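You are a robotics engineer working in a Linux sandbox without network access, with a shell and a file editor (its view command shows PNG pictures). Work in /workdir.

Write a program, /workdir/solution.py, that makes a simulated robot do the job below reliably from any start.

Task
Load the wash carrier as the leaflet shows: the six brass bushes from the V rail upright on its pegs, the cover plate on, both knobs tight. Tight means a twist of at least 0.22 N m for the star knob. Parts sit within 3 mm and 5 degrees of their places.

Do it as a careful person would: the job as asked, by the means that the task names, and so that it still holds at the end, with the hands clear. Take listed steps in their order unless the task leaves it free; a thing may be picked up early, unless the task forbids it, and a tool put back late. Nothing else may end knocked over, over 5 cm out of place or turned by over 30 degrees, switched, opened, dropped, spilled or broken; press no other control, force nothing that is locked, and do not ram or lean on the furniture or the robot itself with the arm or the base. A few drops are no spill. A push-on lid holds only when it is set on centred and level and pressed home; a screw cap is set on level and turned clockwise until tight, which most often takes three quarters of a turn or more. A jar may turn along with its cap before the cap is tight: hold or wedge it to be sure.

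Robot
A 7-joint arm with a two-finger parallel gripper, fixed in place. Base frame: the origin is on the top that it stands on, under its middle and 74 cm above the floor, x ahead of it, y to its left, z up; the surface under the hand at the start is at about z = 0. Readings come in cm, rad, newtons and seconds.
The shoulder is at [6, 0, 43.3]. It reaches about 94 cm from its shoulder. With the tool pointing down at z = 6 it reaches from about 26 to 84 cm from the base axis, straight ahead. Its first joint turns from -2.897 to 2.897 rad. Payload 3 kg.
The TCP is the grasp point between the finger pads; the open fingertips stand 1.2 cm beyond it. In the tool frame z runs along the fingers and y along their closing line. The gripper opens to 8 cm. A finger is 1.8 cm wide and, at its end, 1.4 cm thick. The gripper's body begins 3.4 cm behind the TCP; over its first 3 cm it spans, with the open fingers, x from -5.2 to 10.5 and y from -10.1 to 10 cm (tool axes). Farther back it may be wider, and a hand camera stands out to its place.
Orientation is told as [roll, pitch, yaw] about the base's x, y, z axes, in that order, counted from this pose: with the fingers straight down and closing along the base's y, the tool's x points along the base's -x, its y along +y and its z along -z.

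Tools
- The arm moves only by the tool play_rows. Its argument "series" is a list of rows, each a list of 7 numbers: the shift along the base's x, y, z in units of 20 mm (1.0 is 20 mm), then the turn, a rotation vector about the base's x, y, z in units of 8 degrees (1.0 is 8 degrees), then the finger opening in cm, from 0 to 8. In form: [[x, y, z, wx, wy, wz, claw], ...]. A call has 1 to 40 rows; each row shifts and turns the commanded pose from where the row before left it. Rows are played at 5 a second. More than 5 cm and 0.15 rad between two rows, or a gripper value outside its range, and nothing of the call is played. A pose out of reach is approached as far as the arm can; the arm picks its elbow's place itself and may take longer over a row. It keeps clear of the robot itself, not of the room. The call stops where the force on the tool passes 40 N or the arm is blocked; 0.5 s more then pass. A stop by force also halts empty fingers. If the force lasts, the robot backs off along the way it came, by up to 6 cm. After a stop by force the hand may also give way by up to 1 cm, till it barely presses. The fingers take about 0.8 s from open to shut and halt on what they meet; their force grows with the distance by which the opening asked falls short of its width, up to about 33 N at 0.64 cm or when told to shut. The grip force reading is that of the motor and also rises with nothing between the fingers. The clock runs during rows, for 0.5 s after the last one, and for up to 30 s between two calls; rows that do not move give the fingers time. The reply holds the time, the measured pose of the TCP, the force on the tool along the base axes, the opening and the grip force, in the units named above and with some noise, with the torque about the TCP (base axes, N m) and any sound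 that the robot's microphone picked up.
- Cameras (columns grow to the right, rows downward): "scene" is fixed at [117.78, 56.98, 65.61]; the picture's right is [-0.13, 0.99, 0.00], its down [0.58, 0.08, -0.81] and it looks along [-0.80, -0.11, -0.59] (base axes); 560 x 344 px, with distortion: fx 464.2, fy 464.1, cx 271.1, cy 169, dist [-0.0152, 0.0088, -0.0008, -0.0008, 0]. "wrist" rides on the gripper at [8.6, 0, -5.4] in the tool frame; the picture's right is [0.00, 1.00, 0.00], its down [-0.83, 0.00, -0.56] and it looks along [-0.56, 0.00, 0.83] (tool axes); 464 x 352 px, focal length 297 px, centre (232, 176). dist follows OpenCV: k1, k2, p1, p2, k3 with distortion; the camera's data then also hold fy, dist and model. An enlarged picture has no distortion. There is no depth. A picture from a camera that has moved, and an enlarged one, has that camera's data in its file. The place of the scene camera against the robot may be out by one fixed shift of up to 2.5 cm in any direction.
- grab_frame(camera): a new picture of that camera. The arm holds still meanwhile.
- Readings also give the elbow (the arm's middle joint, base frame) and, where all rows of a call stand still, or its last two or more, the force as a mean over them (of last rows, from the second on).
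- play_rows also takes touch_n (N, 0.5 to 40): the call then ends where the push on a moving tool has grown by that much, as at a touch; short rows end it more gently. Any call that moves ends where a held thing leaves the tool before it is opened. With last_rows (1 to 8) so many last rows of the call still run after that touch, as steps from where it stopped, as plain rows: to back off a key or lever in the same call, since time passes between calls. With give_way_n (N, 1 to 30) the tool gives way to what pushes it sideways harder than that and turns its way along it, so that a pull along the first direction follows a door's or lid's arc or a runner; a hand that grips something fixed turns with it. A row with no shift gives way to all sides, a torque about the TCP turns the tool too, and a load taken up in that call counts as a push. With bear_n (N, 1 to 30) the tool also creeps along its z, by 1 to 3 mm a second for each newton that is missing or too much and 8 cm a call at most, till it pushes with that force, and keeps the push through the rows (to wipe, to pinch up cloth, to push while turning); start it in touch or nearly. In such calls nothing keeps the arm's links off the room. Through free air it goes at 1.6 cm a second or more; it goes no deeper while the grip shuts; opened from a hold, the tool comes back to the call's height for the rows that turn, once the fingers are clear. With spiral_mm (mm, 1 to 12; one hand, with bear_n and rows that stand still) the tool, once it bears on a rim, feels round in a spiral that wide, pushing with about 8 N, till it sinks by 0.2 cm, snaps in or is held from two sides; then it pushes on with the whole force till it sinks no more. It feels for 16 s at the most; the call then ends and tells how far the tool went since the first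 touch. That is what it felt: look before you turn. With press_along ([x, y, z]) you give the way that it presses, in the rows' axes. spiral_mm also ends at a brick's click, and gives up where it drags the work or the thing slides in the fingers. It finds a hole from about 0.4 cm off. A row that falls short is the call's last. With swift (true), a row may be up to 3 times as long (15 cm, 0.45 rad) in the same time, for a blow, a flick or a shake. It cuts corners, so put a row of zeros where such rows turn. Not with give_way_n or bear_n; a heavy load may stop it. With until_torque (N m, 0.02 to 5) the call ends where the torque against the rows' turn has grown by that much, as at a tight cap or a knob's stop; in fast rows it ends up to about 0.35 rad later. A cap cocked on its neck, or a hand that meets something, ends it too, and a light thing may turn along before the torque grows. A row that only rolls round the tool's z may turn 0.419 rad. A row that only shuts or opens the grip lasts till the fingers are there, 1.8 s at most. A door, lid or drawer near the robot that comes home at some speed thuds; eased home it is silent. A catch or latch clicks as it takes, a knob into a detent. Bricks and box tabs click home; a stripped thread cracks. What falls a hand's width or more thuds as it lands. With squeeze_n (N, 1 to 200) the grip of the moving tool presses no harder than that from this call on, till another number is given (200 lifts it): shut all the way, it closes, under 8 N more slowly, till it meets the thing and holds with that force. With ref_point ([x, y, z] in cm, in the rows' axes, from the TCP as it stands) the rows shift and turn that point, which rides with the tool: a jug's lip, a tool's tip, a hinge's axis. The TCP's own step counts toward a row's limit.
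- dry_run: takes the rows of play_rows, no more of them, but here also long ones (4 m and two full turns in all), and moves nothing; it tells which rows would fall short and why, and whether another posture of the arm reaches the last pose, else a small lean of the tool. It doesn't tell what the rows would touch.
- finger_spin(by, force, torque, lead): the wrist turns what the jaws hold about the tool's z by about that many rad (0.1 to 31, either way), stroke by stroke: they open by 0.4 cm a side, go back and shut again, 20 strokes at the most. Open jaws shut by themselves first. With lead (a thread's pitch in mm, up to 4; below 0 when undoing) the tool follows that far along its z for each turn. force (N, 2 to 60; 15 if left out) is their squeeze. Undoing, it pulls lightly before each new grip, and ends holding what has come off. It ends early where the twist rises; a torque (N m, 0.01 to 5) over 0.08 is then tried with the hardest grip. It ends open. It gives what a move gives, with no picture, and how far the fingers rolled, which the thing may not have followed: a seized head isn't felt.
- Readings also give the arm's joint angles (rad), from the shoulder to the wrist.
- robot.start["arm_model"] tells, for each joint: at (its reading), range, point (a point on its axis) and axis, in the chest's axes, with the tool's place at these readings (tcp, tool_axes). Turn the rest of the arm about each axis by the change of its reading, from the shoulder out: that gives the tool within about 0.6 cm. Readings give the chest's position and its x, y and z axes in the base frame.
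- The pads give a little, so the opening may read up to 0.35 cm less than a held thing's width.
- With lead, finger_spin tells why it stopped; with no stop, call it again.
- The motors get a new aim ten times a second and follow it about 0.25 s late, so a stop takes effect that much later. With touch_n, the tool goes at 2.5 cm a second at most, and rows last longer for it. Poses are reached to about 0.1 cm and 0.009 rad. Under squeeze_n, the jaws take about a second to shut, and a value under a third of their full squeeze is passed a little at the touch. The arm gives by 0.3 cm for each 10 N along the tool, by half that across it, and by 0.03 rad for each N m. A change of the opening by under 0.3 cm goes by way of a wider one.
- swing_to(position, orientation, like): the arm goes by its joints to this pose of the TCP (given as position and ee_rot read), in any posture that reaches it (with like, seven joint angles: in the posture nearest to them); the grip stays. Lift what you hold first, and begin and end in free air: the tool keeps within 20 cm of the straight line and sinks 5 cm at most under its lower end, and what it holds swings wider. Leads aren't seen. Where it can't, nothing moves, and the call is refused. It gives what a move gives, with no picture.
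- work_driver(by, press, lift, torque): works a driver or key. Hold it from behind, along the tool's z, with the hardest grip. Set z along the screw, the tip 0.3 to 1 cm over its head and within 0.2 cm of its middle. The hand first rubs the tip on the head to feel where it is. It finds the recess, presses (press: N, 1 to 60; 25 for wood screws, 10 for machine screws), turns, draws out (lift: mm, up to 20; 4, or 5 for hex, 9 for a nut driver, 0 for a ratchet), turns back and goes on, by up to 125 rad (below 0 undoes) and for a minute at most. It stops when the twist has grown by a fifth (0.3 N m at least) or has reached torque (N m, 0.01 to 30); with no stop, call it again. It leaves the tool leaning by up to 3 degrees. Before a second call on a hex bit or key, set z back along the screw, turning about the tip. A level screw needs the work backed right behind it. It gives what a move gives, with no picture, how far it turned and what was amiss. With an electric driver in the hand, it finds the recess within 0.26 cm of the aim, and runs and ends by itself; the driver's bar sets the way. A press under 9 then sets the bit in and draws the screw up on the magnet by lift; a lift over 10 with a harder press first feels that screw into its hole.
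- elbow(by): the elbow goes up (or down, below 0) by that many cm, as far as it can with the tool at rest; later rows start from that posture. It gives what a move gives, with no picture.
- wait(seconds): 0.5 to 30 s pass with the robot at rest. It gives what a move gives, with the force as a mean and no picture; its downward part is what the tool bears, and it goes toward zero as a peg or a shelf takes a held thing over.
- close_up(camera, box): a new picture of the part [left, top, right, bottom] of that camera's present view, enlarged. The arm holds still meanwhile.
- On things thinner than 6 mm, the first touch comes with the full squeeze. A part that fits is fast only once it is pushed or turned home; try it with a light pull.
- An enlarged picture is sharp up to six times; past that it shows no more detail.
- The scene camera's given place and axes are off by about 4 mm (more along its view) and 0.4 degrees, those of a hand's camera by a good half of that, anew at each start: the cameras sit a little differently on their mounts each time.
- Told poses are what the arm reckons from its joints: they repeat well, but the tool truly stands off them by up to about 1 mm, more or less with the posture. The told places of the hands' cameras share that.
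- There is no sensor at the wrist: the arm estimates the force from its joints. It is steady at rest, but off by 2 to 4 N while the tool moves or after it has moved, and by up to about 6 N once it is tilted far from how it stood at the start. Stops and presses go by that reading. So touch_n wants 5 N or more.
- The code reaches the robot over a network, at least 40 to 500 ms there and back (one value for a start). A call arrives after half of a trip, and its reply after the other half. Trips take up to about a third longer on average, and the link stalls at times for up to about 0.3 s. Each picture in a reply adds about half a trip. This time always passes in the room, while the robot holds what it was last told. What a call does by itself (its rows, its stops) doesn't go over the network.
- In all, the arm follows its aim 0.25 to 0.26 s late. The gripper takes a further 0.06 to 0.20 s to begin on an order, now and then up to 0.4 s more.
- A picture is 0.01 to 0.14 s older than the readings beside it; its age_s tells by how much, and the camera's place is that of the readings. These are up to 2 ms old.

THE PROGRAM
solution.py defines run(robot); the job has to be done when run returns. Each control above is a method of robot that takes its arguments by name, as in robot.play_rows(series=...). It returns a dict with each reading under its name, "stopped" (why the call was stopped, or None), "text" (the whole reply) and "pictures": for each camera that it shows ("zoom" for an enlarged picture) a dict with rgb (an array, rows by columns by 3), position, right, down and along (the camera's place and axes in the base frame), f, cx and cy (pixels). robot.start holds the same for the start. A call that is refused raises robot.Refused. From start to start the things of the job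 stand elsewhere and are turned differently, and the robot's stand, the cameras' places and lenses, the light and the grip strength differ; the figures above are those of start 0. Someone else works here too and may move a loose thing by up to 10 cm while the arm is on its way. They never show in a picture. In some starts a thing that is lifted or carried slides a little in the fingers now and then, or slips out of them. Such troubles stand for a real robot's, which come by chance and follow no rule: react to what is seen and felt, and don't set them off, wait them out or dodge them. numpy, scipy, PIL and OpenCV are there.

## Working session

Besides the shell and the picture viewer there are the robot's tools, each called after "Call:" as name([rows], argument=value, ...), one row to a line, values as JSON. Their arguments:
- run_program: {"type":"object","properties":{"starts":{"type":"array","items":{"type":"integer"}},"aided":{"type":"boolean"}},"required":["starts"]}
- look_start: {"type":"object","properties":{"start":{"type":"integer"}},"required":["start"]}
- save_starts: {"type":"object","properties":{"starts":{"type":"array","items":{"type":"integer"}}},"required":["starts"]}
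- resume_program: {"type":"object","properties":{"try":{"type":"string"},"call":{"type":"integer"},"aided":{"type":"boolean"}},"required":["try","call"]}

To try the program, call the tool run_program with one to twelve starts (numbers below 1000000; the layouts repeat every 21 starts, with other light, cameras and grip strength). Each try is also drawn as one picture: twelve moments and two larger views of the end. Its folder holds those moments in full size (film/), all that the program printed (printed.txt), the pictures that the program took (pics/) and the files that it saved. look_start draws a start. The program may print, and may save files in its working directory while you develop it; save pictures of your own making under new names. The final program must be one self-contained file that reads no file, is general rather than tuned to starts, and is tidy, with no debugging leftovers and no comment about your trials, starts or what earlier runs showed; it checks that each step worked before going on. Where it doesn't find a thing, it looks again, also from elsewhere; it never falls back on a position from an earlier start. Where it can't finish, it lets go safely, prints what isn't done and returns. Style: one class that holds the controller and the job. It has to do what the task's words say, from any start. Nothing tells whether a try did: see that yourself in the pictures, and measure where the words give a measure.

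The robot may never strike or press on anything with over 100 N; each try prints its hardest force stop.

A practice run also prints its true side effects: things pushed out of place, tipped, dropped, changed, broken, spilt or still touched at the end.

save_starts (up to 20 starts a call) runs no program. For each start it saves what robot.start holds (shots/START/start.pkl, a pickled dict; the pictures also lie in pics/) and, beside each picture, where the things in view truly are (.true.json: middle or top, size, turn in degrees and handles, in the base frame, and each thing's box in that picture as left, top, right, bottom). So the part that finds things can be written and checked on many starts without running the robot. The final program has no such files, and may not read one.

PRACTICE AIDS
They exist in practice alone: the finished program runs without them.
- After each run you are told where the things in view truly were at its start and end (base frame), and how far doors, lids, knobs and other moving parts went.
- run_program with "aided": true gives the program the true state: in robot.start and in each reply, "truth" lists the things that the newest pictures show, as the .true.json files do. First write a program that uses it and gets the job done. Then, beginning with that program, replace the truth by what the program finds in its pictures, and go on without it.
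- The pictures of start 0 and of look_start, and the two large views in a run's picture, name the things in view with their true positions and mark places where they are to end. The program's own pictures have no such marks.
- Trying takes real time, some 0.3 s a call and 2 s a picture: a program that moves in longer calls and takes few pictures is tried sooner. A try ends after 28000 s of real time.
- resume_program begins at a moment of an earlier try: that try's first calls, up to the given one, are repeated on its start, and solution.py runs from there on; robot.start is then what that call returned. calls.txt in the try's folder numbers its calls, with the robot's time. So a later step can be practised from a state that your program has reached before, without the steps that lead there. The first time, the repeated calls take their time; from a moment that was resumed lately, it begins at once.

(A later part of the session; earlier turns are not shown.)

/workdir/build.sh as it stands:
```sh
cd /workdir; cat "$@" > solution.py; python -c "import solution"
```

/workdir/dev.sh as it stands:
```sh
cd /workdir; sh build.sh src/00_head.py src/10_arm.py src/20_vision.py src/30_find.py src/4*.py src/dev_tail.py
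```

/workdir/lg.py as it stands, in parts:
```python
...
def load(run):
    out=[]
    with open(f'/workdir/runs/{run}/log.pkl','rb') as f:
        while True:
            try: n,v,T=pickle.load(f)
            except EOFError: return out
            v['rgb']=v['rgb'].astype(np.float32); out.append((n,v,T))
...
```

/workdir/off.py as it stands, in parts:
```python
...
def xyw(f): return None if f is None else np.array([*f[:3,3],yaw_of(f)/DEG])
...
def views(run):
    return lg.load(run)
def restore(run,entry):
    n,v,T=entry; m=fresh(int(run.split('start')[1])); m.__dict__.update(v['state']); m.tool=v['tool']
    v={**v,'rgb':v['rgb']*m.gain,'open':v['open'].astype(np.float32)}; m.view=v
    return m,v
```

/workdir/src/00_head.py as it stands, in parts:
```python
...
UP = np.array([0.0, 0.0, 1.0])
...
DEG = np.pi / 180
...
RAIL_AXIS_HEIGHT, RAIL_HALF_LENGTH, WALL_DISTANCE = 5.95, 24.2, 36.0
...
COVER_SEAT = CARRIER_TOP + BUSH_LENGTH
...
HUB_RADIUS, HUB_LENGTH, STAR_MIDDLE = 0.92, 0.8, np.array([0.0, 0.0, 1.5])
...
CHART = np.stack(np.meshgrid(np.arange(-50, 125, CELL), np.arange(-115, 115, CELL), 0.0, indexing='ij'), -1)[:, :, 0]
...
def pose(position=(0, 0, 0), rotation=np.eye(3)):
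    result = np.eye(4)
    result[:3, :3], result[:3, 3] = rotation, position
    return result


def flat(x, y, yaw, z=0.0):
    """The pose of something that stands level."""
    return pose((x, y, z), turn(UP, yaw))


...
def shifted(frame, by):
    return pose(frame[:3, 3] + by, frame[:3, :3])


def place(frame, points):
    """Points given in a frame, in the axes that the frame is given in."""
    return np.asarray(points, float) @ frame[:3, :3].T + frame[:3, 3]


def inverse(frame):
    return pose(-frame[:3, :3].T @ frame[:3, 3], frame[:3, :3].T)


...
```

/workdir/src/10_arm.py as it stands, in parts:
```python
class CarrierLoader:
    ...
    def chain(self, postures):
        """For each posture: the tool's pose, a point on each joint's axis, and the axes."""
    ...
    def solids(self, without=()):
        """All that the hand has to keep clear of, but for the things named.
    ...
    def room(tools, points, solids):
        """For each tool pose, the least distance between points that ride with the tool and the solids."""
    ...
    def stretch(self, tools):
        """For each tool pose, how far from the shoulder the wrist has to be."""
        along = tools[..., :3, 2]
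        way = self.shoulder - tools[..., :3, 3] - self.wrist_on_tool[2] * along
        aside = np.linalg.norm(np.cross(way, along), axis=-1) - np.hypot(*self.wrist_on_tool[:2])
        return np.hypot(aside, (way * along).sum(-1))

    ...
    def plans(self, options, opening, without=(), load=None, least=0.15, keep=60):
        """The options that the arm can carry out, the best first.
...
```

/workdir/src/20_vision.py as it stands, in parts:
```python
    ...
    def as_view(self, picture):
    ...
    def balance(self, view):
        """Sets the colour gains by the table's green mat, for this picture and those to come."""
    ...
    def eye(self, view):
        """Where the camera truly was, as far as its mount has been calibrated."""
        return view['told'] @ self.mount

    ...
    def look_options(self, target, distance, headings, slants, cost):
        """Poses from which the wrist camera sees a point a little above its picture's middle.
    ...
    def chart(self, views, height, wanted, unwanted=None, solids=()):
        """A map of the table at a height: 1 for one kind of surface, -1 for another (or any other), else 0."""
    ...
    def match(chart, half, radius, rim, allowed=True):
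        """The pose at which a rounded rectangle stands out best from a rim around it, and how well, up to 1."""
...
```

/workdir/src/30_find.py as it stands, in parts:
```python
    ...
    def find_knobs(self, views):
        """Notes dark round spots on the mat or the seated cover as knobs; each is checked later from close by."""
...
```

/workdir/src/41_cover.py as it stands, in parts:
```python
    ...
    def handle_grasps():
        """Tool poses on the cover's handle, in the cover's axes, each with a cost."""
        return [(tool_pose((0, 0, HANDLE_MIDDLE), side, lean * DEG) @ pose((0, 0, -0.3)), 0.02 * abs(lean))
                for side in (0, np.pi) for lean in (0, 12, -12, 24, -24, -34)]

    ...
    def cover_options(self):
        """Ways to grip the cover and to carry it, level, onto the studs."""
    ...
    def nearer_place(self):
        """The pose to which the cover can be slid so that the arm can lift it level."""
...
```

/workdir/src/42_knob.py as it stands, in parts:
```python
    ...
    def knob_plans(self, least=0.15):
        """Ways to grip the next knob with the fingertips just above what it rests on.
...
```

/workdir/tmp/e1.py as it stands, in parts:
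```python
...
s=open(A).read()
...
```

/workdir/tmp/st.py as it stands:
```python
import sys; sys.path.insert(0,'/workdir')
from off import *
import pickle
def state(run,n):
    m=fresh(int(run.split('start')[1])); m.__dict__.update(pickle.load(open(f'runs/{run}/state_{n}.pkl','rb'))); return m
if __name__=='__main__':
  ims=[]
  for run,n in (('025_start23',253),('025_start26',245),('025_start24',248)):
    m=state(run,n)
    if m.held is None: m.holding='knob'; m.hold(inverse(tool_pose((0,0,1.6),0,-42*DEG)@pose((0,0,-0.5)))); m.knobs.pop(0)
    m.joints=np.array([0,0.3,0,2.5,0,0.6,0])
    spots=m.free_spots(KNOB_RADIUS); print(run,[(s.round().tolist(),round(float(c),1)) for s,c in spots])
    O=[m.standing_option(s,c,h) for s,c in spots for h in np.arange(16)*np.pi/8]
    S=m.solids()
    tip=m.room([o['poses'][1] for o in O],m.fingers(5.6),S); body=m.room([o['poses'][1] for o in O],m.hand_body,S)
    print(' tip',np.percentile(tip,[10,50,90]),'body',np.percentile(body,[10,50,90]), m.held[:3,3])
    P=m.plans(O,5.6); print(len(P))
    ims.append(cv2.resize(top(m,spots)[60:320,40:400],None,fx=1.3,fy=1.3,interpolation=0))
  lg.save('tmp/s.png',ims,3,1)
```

```bash
cd /workdir && sh dev.sh; grep -n "==" runs/029_start21/log.txt | sed -n 1,16p; cat > tmp/c41.py <<'E'
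import sys; sys.path.insert(0,'tmp')
from st import *
import re
n=[int(l.split()[1]) for l in open('runs/029_start21/log.txt') if l.startswith('==') and 'put_cover_on' in l][0]
m=state('029_start21',n); m.dice=np.random.default_rng(0)
m.carrier=flat(42.7,39.4,46*DEG); m.knobs=[flat(29.3,16.7,0),flat(18.1,11.5,0)]
m.joints=np.array([0.8,0.3,0,2.2,0,0.9,0.8]); m.tool=m.chain(m.joints[None])[0][0]
if __name__=='__main__':
  for c in ((60.4,64.9,157),(57.2,58.6,143)):
    m.cover=flat(c[0],c[1],c[2]*DEG)
    S=m.solids(('handle',))
    for g,cost in m.handle_grasps():
        t=m.cover@g
        print('%.2f'%cost,'stretch %.1f'%m.stretch(t),'body %.2f'%m.room([t],m.hand_body,S)[0])
    print(len(m.cover_options()),len(m.plans(m.cover_options(),4.5,('handle',))))
    try: print(xyw(m.nearer_place()))
    except Exception as e: print(e)
E
python tmp/c41.py
```

```text
1:== 0 survey ()
23:== 11 calibrate ()
46:== 19 park_knobs ()
49:== 19 load_bush (0,)
85:== 47 load_bush (1,)
122:== 77 load_bush (2,)
158:== 106 load_bush (3,)
194:== 135 load_bush (4,)
231:== 165 load_bush (5,)
267:== 194 park_knobs ()
270:== 194 put_cover_on ()
313:== 217 fetch_cover 
322:== 226 seat_cover ()
334:== 234 put_knob_on (0,)
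349:== 245 start_knob (0,)
363:== 255 put_knob_on (1,)
0.00 stretch 78.1 body 6.66
0.24 stretch 79.4 body 6.11
0.24 stretch 77.2 body 6.18
0.48 stretch 81.1 body 3.83
0.48 stretch 76.7 body 5.10
0.68 stretch 76.6 body 3.89
0.00 stretch 78.1 body 6.66
0.24 stretch 77.2 body 6.11
0.24 stretch 79.4 body 6.18
0.48 stretch 76.7 body 3.83
0.48 stretch 81.1 body 5.10
0.68 stretch 82.7 body 3.89
0 0
[ 56.74  58.85   0.   139.81]
0.00 stretch 71.5 body -0.24
0.24 stretch 71.9 body -0.33
0.24 stretch 71.4 body 0.03
0.48 stretch 72.8 body -0.33
0.48 stretch 71.7 body 0.85
0.68 stretch 72.3 body 1.57
0.00 stretch 71.5 body -0.24
0.24 stretch 71.4 body 0.03
0.24 stretch 71.9 body -0.33
0.48 stretch 71.7 body 0.85
0.48 stretch 72.8 body -0.33
0.68 stretch 73.8 body -0.33
0 0
there is no room to slide the cover nearer
```

View /workdir/runs/031_start42/film.png

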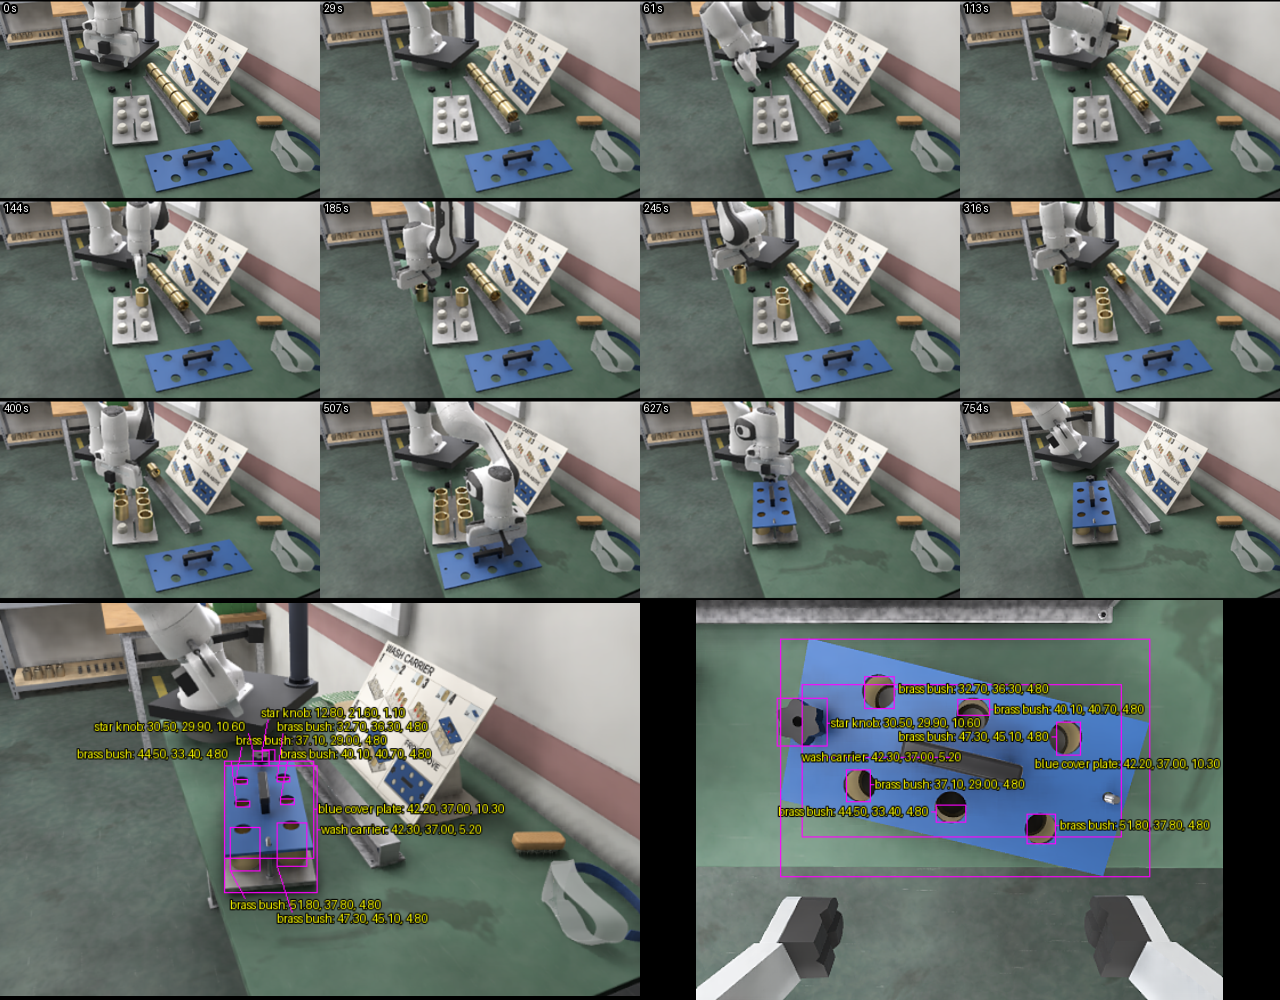

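View /workdir/runs/031_start45/film.png

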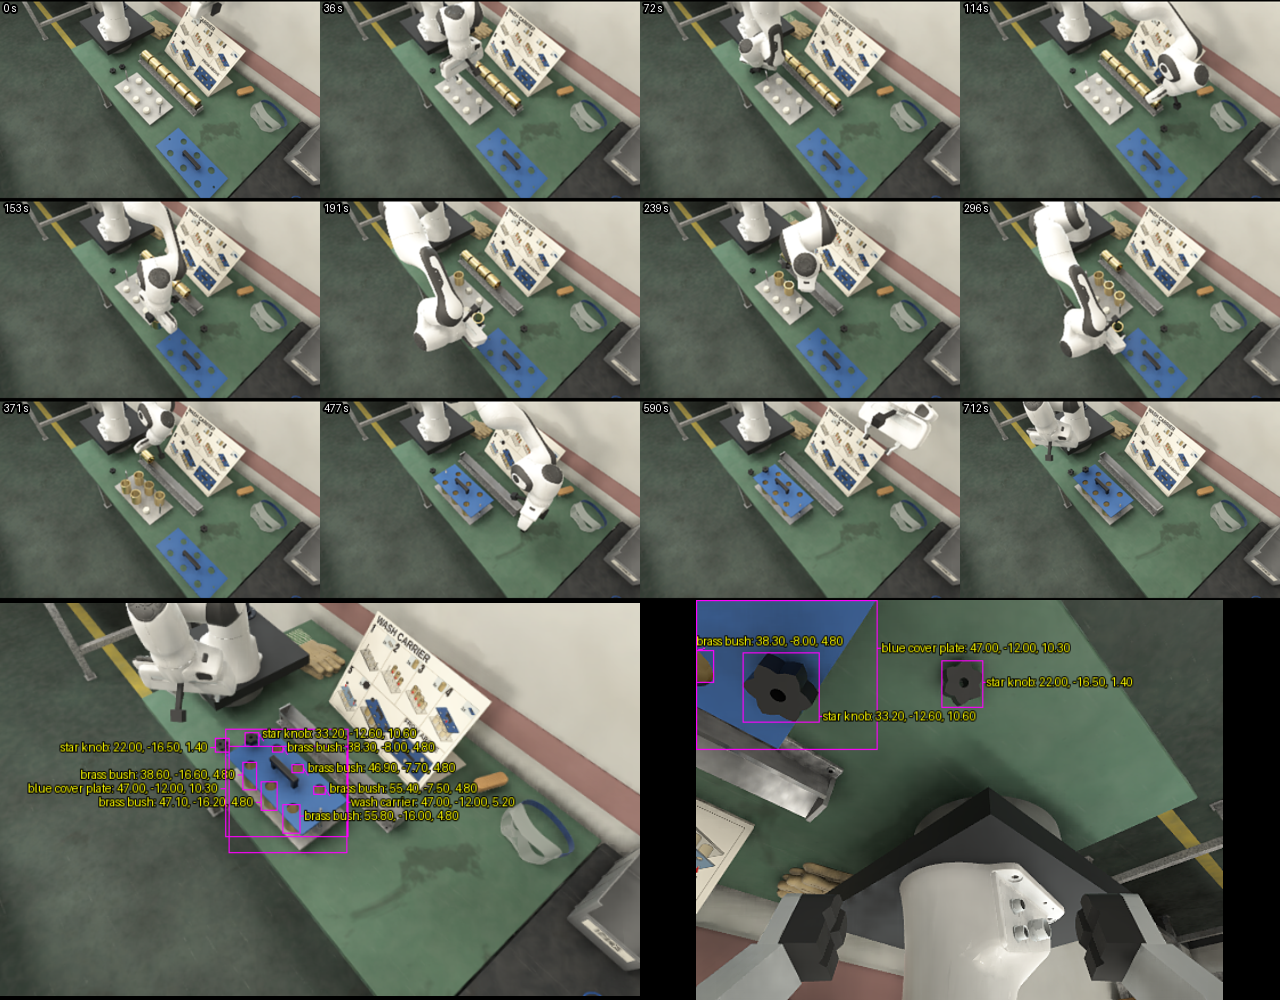

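```bash
cd /workdir && awk '$2>505 && $2<640' runs/031_start42/calls.txt | tr '\n' ';' | cut -c1-2500; echo; ls runs/031_start42/pics | grep png | tail -48 | tr '\n' ' '; cat runs/031_start42/pics/037_wrist.json | head -c 600
```

```text
227 505.1 s play_rows;228 507.1 s play_rows;229 509.1 s play_rows;230 511.2 s play_rows;231 512.9 s swing_to;232 513.2 s grab_frame;233 516.1 s swing_to;234 516.3 s grab_frame;235 518.0 s play_rows;236 521.3 s swing_to;237 521.6 s dry_run;238 521.9 s grab_frame;239 523.5 s play_rows;240 525.8 s play_rows;241 527.5 s play_rows;242 529.3 s play_rows;243 534.8 s play_rows;244 535.1 s grab_frame;245 536.9 s play_rows;246 539.3 s play_rows;247 539.5 s grab_frame;248 541.0 s play_rows;249 542.8 s play_rows;250 544.3 s swing_to;251 544.6 s grab_frame;252 549.4 s swing_to;253 549.7 s grab_frame;254 550.1 s close_up;255 553.8 s play_rows;256 559.3 s swing_to;257 559.5 s dry_run;258 564.0 s play_rows;259 564.3 s close_up;260 567.2 s play_rows;261 568.3 s play_rows;262 573.2 s play_rows;263 575.5 s play_rows;264 577.9 s swing_to;265 578.2 s grab_frame;266 581.5 s swing_to;267 581.8 s grab_frame;268 586.2 s swing_to;269 586.5 s grab_frame;270 588.8 s swing_to;271 589.0 s grab_frame;272 589.4 s close_up;273 593.8 s play_rows;274 601.8 s swing_to;275 602.1 s dry_run;276 606.4 s play_rows;277 606.7 s close_up;278 608.9 s play_rows;279 610.2 s play_rows;280 613.4 s play_rows;281 615.9 s swing_to;282 616.1 s dry_run;283 616.4 s close_up;284 618.2 s play_rows;285 620.1 s play_rows;286 626.5 s play_rows;287 627.9 s play_rows;288 629.4 s play_rows;289 632.1 s swing_to;290 632.3 s dry_run;291 632.6 s close_up;292 634.3 s play_rows;293 639.1 s play_rows;

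225_wrist.png 229_wrist.png 241_wrist.png 246_wrist.png 253_wrist.png 258_wrist.png 261_wrist.png 265_wrist.png 271_wrist.png 274_wrist.png 281_wrist.png 283_wrist.png 287_wrist.png 294_wrist.png 297_wrist.png 301_wrist.png 303_wrist.png 304_zoom.png 310_zoom.png 316_wrist.png 318_wrist.png 320_wrist.png 322_wrist.png 323_zoom.png 329_zoom.png 335_zoom.png 344_zoom.png 349_wrist.png 351_wrist.png 353_wrist.png 359_wrist.png 361_wrist.png 363_wrist.png 368_wrist.png 370_wrist.png 372_wrist.png 377_wrist.png 380_wrist.png 382_wrist.png 387_wrist.png 389_wrist.png 391_wrist.png 396_wrist.png 398_wrist.png 401_wrist.png 406_wrist.png 408_wrist.png 410_wrist.png cat: runs/031_start42/pics/037_wrist.json: No such file or directory
```

```bash
cd /workdir && cat lg.py | head -40; python - <<'E'
import cv2,numpy as np,glob
P='runs/031_start42/pics/'
names=['301_wrist','303_wrist','304_zoom','310_zoom','316_wrist','318_wrist','320_wrist','349_wrist','351_wrist','353_wrist','359_wrist','361_wrist']
ims=[cv2.putText(cv2.resize(cv2.imread(P+n+'.png'),(400,303)),n,(5,20),0,0.6,(0,255,255),1) for n in names]
cv2.imwrite('tmp/s.png',np.vstack([np.hstack(ims[i:i+4]) for i in (0,4,8)]))
E
```

```text
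import pickle,numpy as np,cv2
def load(run):
    out=[]
    with open(f'/workdir/runs/{run}/log.pkl','rb') as f:
        while True:
            try: n,v,T=pickle.load(f)
            except EOFError: return out
            v['rgb']=v['rgb'].astype(np.float32); out.append((n,v,T))
def save(f,ims,cols=2,scale=1):
    ims=[cv2.resize(np.clip(i,0,255).astype(np.uint8),None,fx=scale,fy=scale,interpolation=cv2.INTER_AREA if scale<1 else cv2.INTER_CUBIC) for i in ims]
    ims=[np.dstack([i]*3) if i.ndim==2 else i for i in ims]
    h=max(i.shape[0] for i in ims);w=max(i.shape[1] for i in ims)
    M=np.zeros((h*((len(ims)+cols-1)//cols),w*min(cols,len(ims)),3),np.uint8)
    for k,i in enumerate(ims): M[(k//cols)*h:(k//cols)*h+i.shape[0],(k%cols)*w:(k%cols)*w+i.shape[1]]=i
    cv2.imwrite(f,M[...,::-1])
```

View /workdir/tmp/s.png

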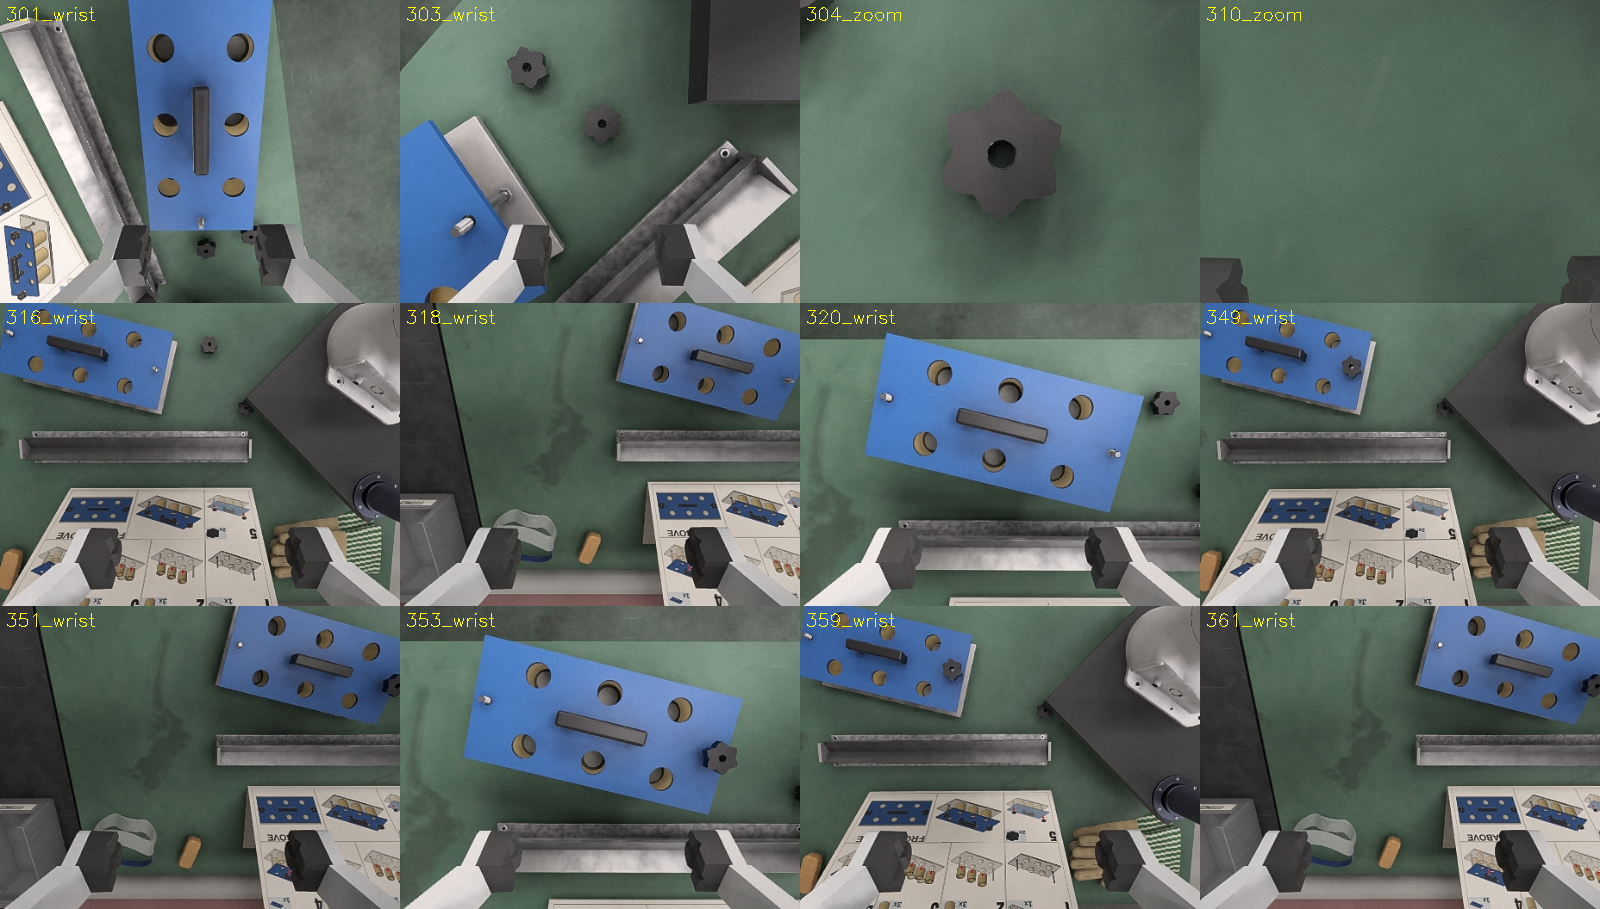

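```bash
cd /workdir && cat runs/031_start42/pics/349_wrist.json | head -c 700; echo; for d in runs/02[5-9]_start*; do [ -f $d/log.txt ] && echo $d $(grep -E "== .* (put_cover_on|put_knob_on)" $d/log.txt | awk '{printf "%s:%s ", $2, substr($3,5,4)}'); done; grep -h "left the\|leaves\|slip" runs/02[6-9]*/log.txt | cut -c1-260 | head -20
```

```text
{"position": [16.89, 31.14, 58.05], "right": [-0.7066, -0.7076, 0.0029], "down": [-0.7022, 0.7017, 0.1205], "along": [-0.0873, 0.0831, -0.9927], "f": 296.7, "cx": 232.0, "cy": 176.0, "age_s": 0.024}
runs/025_start21 198:cove
runs/025_start23 208:cove 242:knob 263:knob 289:knob 310:knob
runs/025_start24 210:cove 232:knob 258:knob 277:knob 298:knob 315:knob
runs/025_start26 188:cove 210:knob 245:knob 264:knob 309:knob 325:knob 336:knob
runs/025_start28
runs/025_start30
runs/025_start32
runs/025_start33 189:cove 222:knob 240:knob 268:knob
runs/025_start37 215:cove 248:knob 273:knob
runs/025_start38
runs/025_start39 210:cove 232:knob 288:knob 311:knob
runs/025_start40
runs/026_start21 200:cove 240:knob 263:knob 275:knob 288:knob 301:knob 314:knob
runs/026_start22 214:cove 237:knob 261:knob 274:knob 288:knob 302:knob 316:knob
runs/026_start24 215:cove 236:knob 258:knob
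runs/026_start25 189:cove 198:cove 207:cove 216:cove 225:cove
runs/026_start26 193:cove 214:knob 235:knob
runs/026_start27 190:cove 205:cove 238:knob 261:knob
runs/026_start28 251:cove 284:knob 306:knob
runs/026_start29
runs/026_start30 192:cove 213:knob 235:knob
runs/026_start32 223:cove 254:knob 276:knob
runs/026_start38 203:cove 234:knob 255:knob
runs/026_start40 207:cove 228:knob 248:knob 273:knob 292:knob 307:knob 318:knob 330:knob
runs/027_start21
runs/027_start25
runs/027_start27
runs/027_start29
runs/027_start32
runs/027_start40
runs/028_start21
runs/028_start25
runs/028_start27
runs/028_start29
runs/028_start32
runs/028_start40
runs/029_start21 194:cove 234:knob 255:knob
runs/029_start22 208:cove 227:cove 246:cove 276:knob 297:knob 315:knob 334:knob 353:knob 372:knob
runs/029_start23 215:cove 248:knob 269:knob
runs/029_start25 190:cove 221:knob 243:knob
runs/029_start29 196:cove 227:knob 248:knob
runs/029_start31 189:cove 210:knob 231:knob
runs/029_start33 192:cove 223:knob 244:knob 293:knob
runs/029_start34 190:cove 221:knob 242:knob
runs/029_start35 192:cove 223:knob 244:knob
runs/029_start36 200:cove 231:knob 255:knob
runs/029_start39 211:cove 232:knob 255:knob
runs/029_start40 219:cove 240:knob 263:knob
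239 448s play_ pick_knob<put_knob_on  p [41.81, 21.15, 8.14] r [-0.29  0.   92.99] f [-0.6, -0.5, 0.8] gap 0.0 23.0 stopped in row 9: the held thing left the tool; the commanded pose is now the measured one
51 113s play_ pick_knob<pretend  p [75.8, -21.51, 7.33] r [-0.29 15.81 31.97] f [0.0, -1.2, 1.5] gap 0.0 27.8 stopped in row 8: the held thing left the tool; the commanded pose is now the measured one
124 291s play_ pick_knob<pretend  p [28.03, -11.33, 7.35] r [ -0.11   0.11 -36.27] f [0.8, -0.9, 1.3] gap 0.0 35.3 stopped in row 9: the held thing left the tool; the commanded pose is now the measured one
```

```bash
cd /workdir && cat > tmp/cases.py <<'E'
import sys,glob,json; sys.path.insert(0,'/workdir/tmp')
from st import *
SRC={0:'029_start21',1:'029_start22',2:'029_start23',3:'026_start24',4:'029_start25',5:'026_start26',6:'026_start27',7:'026_start28',8:'029_start29',9:'026_start30',10:'029_start31',11:'026_start32',12:'029_start33',13:'029_start34',14:'029_start35',15:'029_start36',16:'025_start37',17:'026_start38',18:'029_start39',19:'029_start40',20:'029_start21'}
def at(layout,stage):
    run=SRC[layout]
    n=[int(l.split()[1]) for l in open(f'/workdir/runs/{run}/log.txt') if l.startswith('==') and stage in l][0]
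    m=state(run,n); m.failed_poses=[]
    b=np.arctan2(*(m.carrier[:2,3]-m.shoulder[:2])[::-1])
    m.joints=np.array([b,0.1,0,2.3,0,0.9,0.0]); m.tool=m.chain(m.joints[None])[0][0]
    if layout==20:
        m.carrier=flat(42.7,39.4,46*DEG); m.knobs=[flat(29.3,16.7,0),flat(18.1,11.5,0)]
        m.cover=shifted(m.carrier,UP*COVER_SEAT) if m.cover_on else flat(60.4,64.9,157*DEG)
    return m
def pic(m,run,name,gap=7.1):
    j=json.load(open(f'/workdir/runs/{run}/pics/{name}.json')); j['rgb']=cv2.imread(f'/workdir/runs/{run}/pics/{name}.png')[...,::-1]
    axes=Rotation.from_matrix(np.c_[j['right'],j['down'],j['along']]).as_matrix()
    m.tool=pose(j['position'],axes)@inverse(m.camera_on_tool); m.gap=gap
    return m.as_view(j)
E
cat > tmp/k42.py <<'E'
from cases import *
m=at(0,'put_knob_on'); m.knobs_on=[0]; m.mount=np.eye(4); m.gain=np.ones(3,np.float32)
V=[m.balance(pic(m,'031_start42',n)) for n in ('349_wrist','351_wrist')]
for i in range(4):
    m.knobs=[]; m.find_knobs(V); print([xyw(k) for k in m.knobs])
    if m.knobs: m.false_knobs.append(m.knobs[0][:3,3])
m.knobs=[flat(12.8,21.6,75*DEG)]; m.opening=7.1
mid=place(m.knobs[0],STAR_MIDDLE)
for d in (24,34):
    P=m.plans(m.look_options(mid,d,np.arange(8)*np.pi/4,np.array([0,15,30,42])*DEG,0),7.1,load=m.load,least=2.0); print(d,[(round(p['cost'],1),p['poses'][0][:3,3].round()) for p in P[:4]])
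P=m.knob_plans(); print(len(P),[(round(p['cost'],1),round(p['room'],1),p['poses'][-1][:3,3].round(1),p['poses'][-1][:3,2].round(2),p['posture']) for p in P[:4]])
E
PYTHONPATH=tmp python tmp/k42.py
```

```text
Traceback (most recent call last):
  File "/workdir/tmp/k42.py", line 1, in <module>
    from cases import *
  File "/workdir/tmp/cases.py", line 2, in <module>
    from st import *
  File "/workdir/tmp/st.py", line 2, in <module>
    from off import *
  File "/workdir/off.py", line 2, in <module>
    import solution as S, fake, numpy as np, lg, cv2, time
  File "/workdir/solution.py", line 11, in <module>
    import cv2
ModuleNotFoundError: No module named 'cv2'
```

```bash
cd /workdir && python tmp/k42.py
```

```text
[array([ 7.5, 83.5,  0. ,  0. ])]
[array([ 25., 101.,   0.,   0.])]
[array([ 30.5, 106.5,   0. ,   0. ])]
[array([17., 93.,  0.,  0.])]
24 [(np.float64(0.3), array([13., 27., 17.])), (np.float64(0.3), array([16., 25., 17.])), (np.float64(0.9), array([ 9., 25., 17.])), (np.float64(1.1), array([18., 22., 17.]))]
34 [(np.float64(0.3), array([13., 27., 27.])), (np.float64(0.3), array([16., 25., 27.])), (np.float64(1.0), array([ 9., 25., 27.])), (np.float64(1.3), array([18., 22., 27.]))]
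6 [(np.float64(5.9), np.float32(0.4), array([12.8, 21.6,  1.8]), array([-0.73, -0.06, -0.68]), array([ 0.86,  0.44, -0.13,  2.56,  0.63,  0.96,  0.05])), (np.float64(6.7), np.float32(0.7), array([13.3, 21.6,  1.8]), array([-0.73, -0.06, -0.68]), array([ 0.84,  0.45, -0.12,  2.55,  0.61,  0.97,  0.06])), (np.float64(7.1), np.float32(0.2), array([13.3, 21.6,  1.8]), array([-0.67, -0.06, -0.74]), array([ 0.91,  0.37, -0.15,  2.63,  0.65,  0.88,  0.07])), (np.float64(8.9), np.float32(0.2), array([12.8, 21.6,  1.8]), array([-0.73, -0.06, -0.68]), array([ 0.9 ,  0.34, -0.05,  2.72,  0.73,  0.89,  0.06]))]
```

```bash
cd /workdir && cat > tmp/kscore.py <<'E'
from cases import *
for run in sorted(glob.glob('runs/029_start*')+glob.glob('runs/030_start*')+['runs/026_start%d'%i for i in (24,26,27,28,30,32,38)]):
    run=run[5:]; L=views(run)
    E=[e for e in L if 'survey' in e[0] or 'find_rail' in e[0]]
    first=[e for e in E if int(e[0].split()[0])<=12]
    nxt=[e for e in L if int(e[0].split()[0])>21][0]
    m,_=restore(run,nxt)
    if m.bench is None: m.bench=np.full(CHART.shape[:2],9.)
    V=[{**v,'rgb':v['rgb']*m.gain,'open':v['open'].astype(np.float32)} for n,v,T in first]
    true=[t['centre'] for e in first for t in e[2] or [] if 'knob' in t['name']]
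    m.knobs=[]
    for label,W in (('all',V),('two',V[-2:])):
        dark=m.chart(W,1.6,'dark','mat',m.solids(('table','clutter')))
        ok=(m.bench>-7)&(np.linalg.norm((CHART-m.shoulder)[...,:2],axis=2)<88)&(place(inverse(m.rail),CHART)[...,1]<WALL_DISTANCE-2)
        out=[]
        for i in range(4):
            k,s=m.match(dark,(0,0),1.7,1.8,ok); ok=ok&(np.linalg.norm(CHART-k[:3,3],axis=2)>3)
            t=min(np.linalg.norm((np.array(c)-k[:3,3])[:2]) for c in true)<2
            out.append('%s%.2f%s'%('T' if t else 'f',s,'' if t else k[:2,3].round()))
        print(run,label,len(W),*out)
E
python tmp/kscore.py
```

```text
026_start24 all 4 T0.89 T0.88 f0.28[74.  6.] f0.27[60. -5.]
026_start24 two 2 T0.95 T0.93 f0.30[ 45. -28.] f0.28[60. -5.]
026_start26 all 4 T0.91 T0.79 f0.35[ 20. -46.] f0.32[ 26. -51.]
026_start26 two 2 T0.94 T0.94 f0.27[ 48. -44.] f0.26[ 56. -48.]
026_start27 all 5 T0.93 T0.82 f0.30[89. 28.] f0.26[ 40. -14.]
026_start27 two 2 T0.94 T0.79 f0.30[89. 28.] f0.27[76. -2.]
026_start28 all 4 T0.90 T0.86 f0.27[12. 24.] f0.27[ 62. -10.]
026_start28 two 2 T0.94 T0.88 f0.29[82. 24.] f0.27[12. 24.]
026_start30 all 4 T0.90 T0.87 f0.27[ 23. -12.] f0.27[ 12. -36.]
026_start30 two 2 T0.90 T0.87 f0.27[ 42. -46.] f0.27[ 48. -54.]
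026_start32 all 4 T0.89 T0.86 f0.28[ 66. -44.] f0.27[ 60. -44.]
026_start32 two 2 T0.89 T0.87 f0.27[ 66. -44.] f0.27[ 34. -54.]
026_start38 all 3 T0.86 T0.84 f0.31[ 48. -54.] f0.30[ 20. -46.]
026_start38 two 2 T0.86 T0.84 f0.31[ 48. -54.] f0.30[ 20. -46.]
029_start21 all 5 T0.93 T0.90 f0.40[-42.  24.] f0.37[-33.  16.]
029_start21 two 2 T0.95 T0.91 f0.33[26. 84.] f0.28[38. 62.]
029_start22 all 5 T0.84 T0.81 f0.32[ 84. -30.] f0.31[ 41. -80.]
029_start22 two 2 T0.86 T0.73 f0.32[ 84. -30.] f0.29[ 76. -34.]
029_start23 all 5 T0.91 T0.88 f0.29[71.  7.] f0.28[34. -6.]
029_start23 two 2 T0.90 T0.89 f0.32[80. 38.] f0.29[71.  7.]
029_start25 all 5 T0.93 T0.92 f0.33[ 84. -30.] f0.29[ 82. -44.]
029_start25 two 2 T0.93 T0.90 f0.33[ 84. -30.] f0.31[ 76. -34.]
029_start29 all 5 T0.92 T0.91 f0.29[ 73. -37.] f0.28[ 18. -34.]
029_start29 two 2 T0.94 T0.89 f0.33[ 80. -34.] f0.29[ 73. -37.]
029_start31 all 5 T0.91 T0.87 f0.32[90. 28.] f0.30[80. 38.]
029_start31 two 2 T0.90 T0.55 f0.33[80. 38.] f0.31[89. 28.]
029_start33 all 5 T0.90 T0.89 f0.32[80. 38.] f0.28[32. 16.]
029_start33 two 2 T0.89 T0.87 f0.32[80. 38.] f0.29[32. 16.]
029_start34 all 5 T0.94 T0.88 f0.28[ 80. -30.] f0.26[ 86. -26.]
029_start34 two 2 T0.95 T0.93 f0.32[ 86. -26.] f0.30[ 80. -30.]
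029_start35 all 5 T0.92 T0.88 f0.28[78. 40.] f0.27[38.  2.]
029_start35 two 2 T0.92 T0.90 f0.29[78. 40.] f0.28[80. 48.]
029_start36 all 5 T0.84 T0.80 f0.35[-12.  49.] f0.30[80. 48.]
029_start36 two 2 T0.89 T0.87 f0.32[80. 48.] f0.30[78. 40.]
029_start39 all 5 T0.80 T0.77 f0.32[80. 38.] f0.27[ 61. -16.]
029_start39 two 2 T0.68 T0.68 f0.32[80. 38.] f0.27[60. -4.]
029_start40 all 5 T0.68 T0.66 f0.27[30.  1.] f0.27[ 8. 48.]
029_start40 two 2 T0.76 T0.69 f0.27[30.  1.] f0.26[74.  3.]
030_start0 all 5 T0.85 T0.78 f0.38[-34.  17.] f0.28[26. 84.]
030_start0 two 2 T0.95 T0.94 f0.30[26. 84.] f0.27[60. 52.]
030_start1 all 5 T0.90 T0.76 f0.29[ 56. -45.] f0.28[ 76. -34.]
030_start1 two 2 T0.89 T0.75 f0.34[ 84. -30.] f0.32[ 76. -34.]
030_start11 all 5 T0.91 T0.87 f0.29[ 59. -42.] f0.27[ 34. -54.]
030_start11 two 2 T0.91 T0.91 f0.33[ 87. -26.] f0.32[ 80. -30.]
030_start12 all 5 T0.85 T0.85 f0.31[90. 26.] f0.29[80. 38.]
030_start12 two 2 T0.93 T0.87 f0.41[89. 28.] f0.29[80. 38.]
030_start2 all 5 T0.82 T0.80 f0.27[ 34. -18.] f0.27[ 11. -14.]
030_start2 two 2 T0.92 T0.74 f0.27[ 86. -14.] f0.27[ 34. -18.]
030_start3 all 5 T0.87 T0.87 f0.30[80. 38.] f0.28[78. 30.]
030_start3 two 2 T0.91 T0.90 f0.33[80. 38.] f0.29[78. 30.]
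030_start4 all 5 T0.93 T0.88 f0.28[ 83. -42.] f0.28[ 22. -12.]
030_start4 two 2 T0.92 T0.91 f0.34[ 84. -30.] f0.32[ 76. -33.]
030_start5 all 5 T0.94 T0.92 f0.29[ 90. -22.] f0.27[ -9. -16.]
030_start5 two 2 T0.93 T0.93 f0.31[ 84. -26.] f0.30[ 90. -23.]
030_start6 all 5 T0.92 T0.85 f0.27[ 11. -12.] f0.27[71.  8.]
030_start6 two 2 T0.92 T0.88 f0.31[80. 38.] f0.28[78. 30.]
030_start7 all 5 T0.93 T0.89 f0.31[78. 40.] f0.30[-12.  28.]
030_start7 two 2 T0.92 T0.88 f0.31[78. 40.] f0.27[62.  4.]
030_start8 all 5 T0.91 T0.88 f0.33[ 80. -34.] f0.29[ 73. -37.]
030_start8 two 2 T0.90 T0.88 f0.33[ 80. -34.] f0.29[ 52. -48.]
030_start9 all 5 T0.92 T0.88 f0.34[ 87. -26.] f0.29[ 59. -42.]
030_start9 two 2 T0.94 T0.90 f0.34[ 87. -26.] f0.29[ 59. -42.]
```

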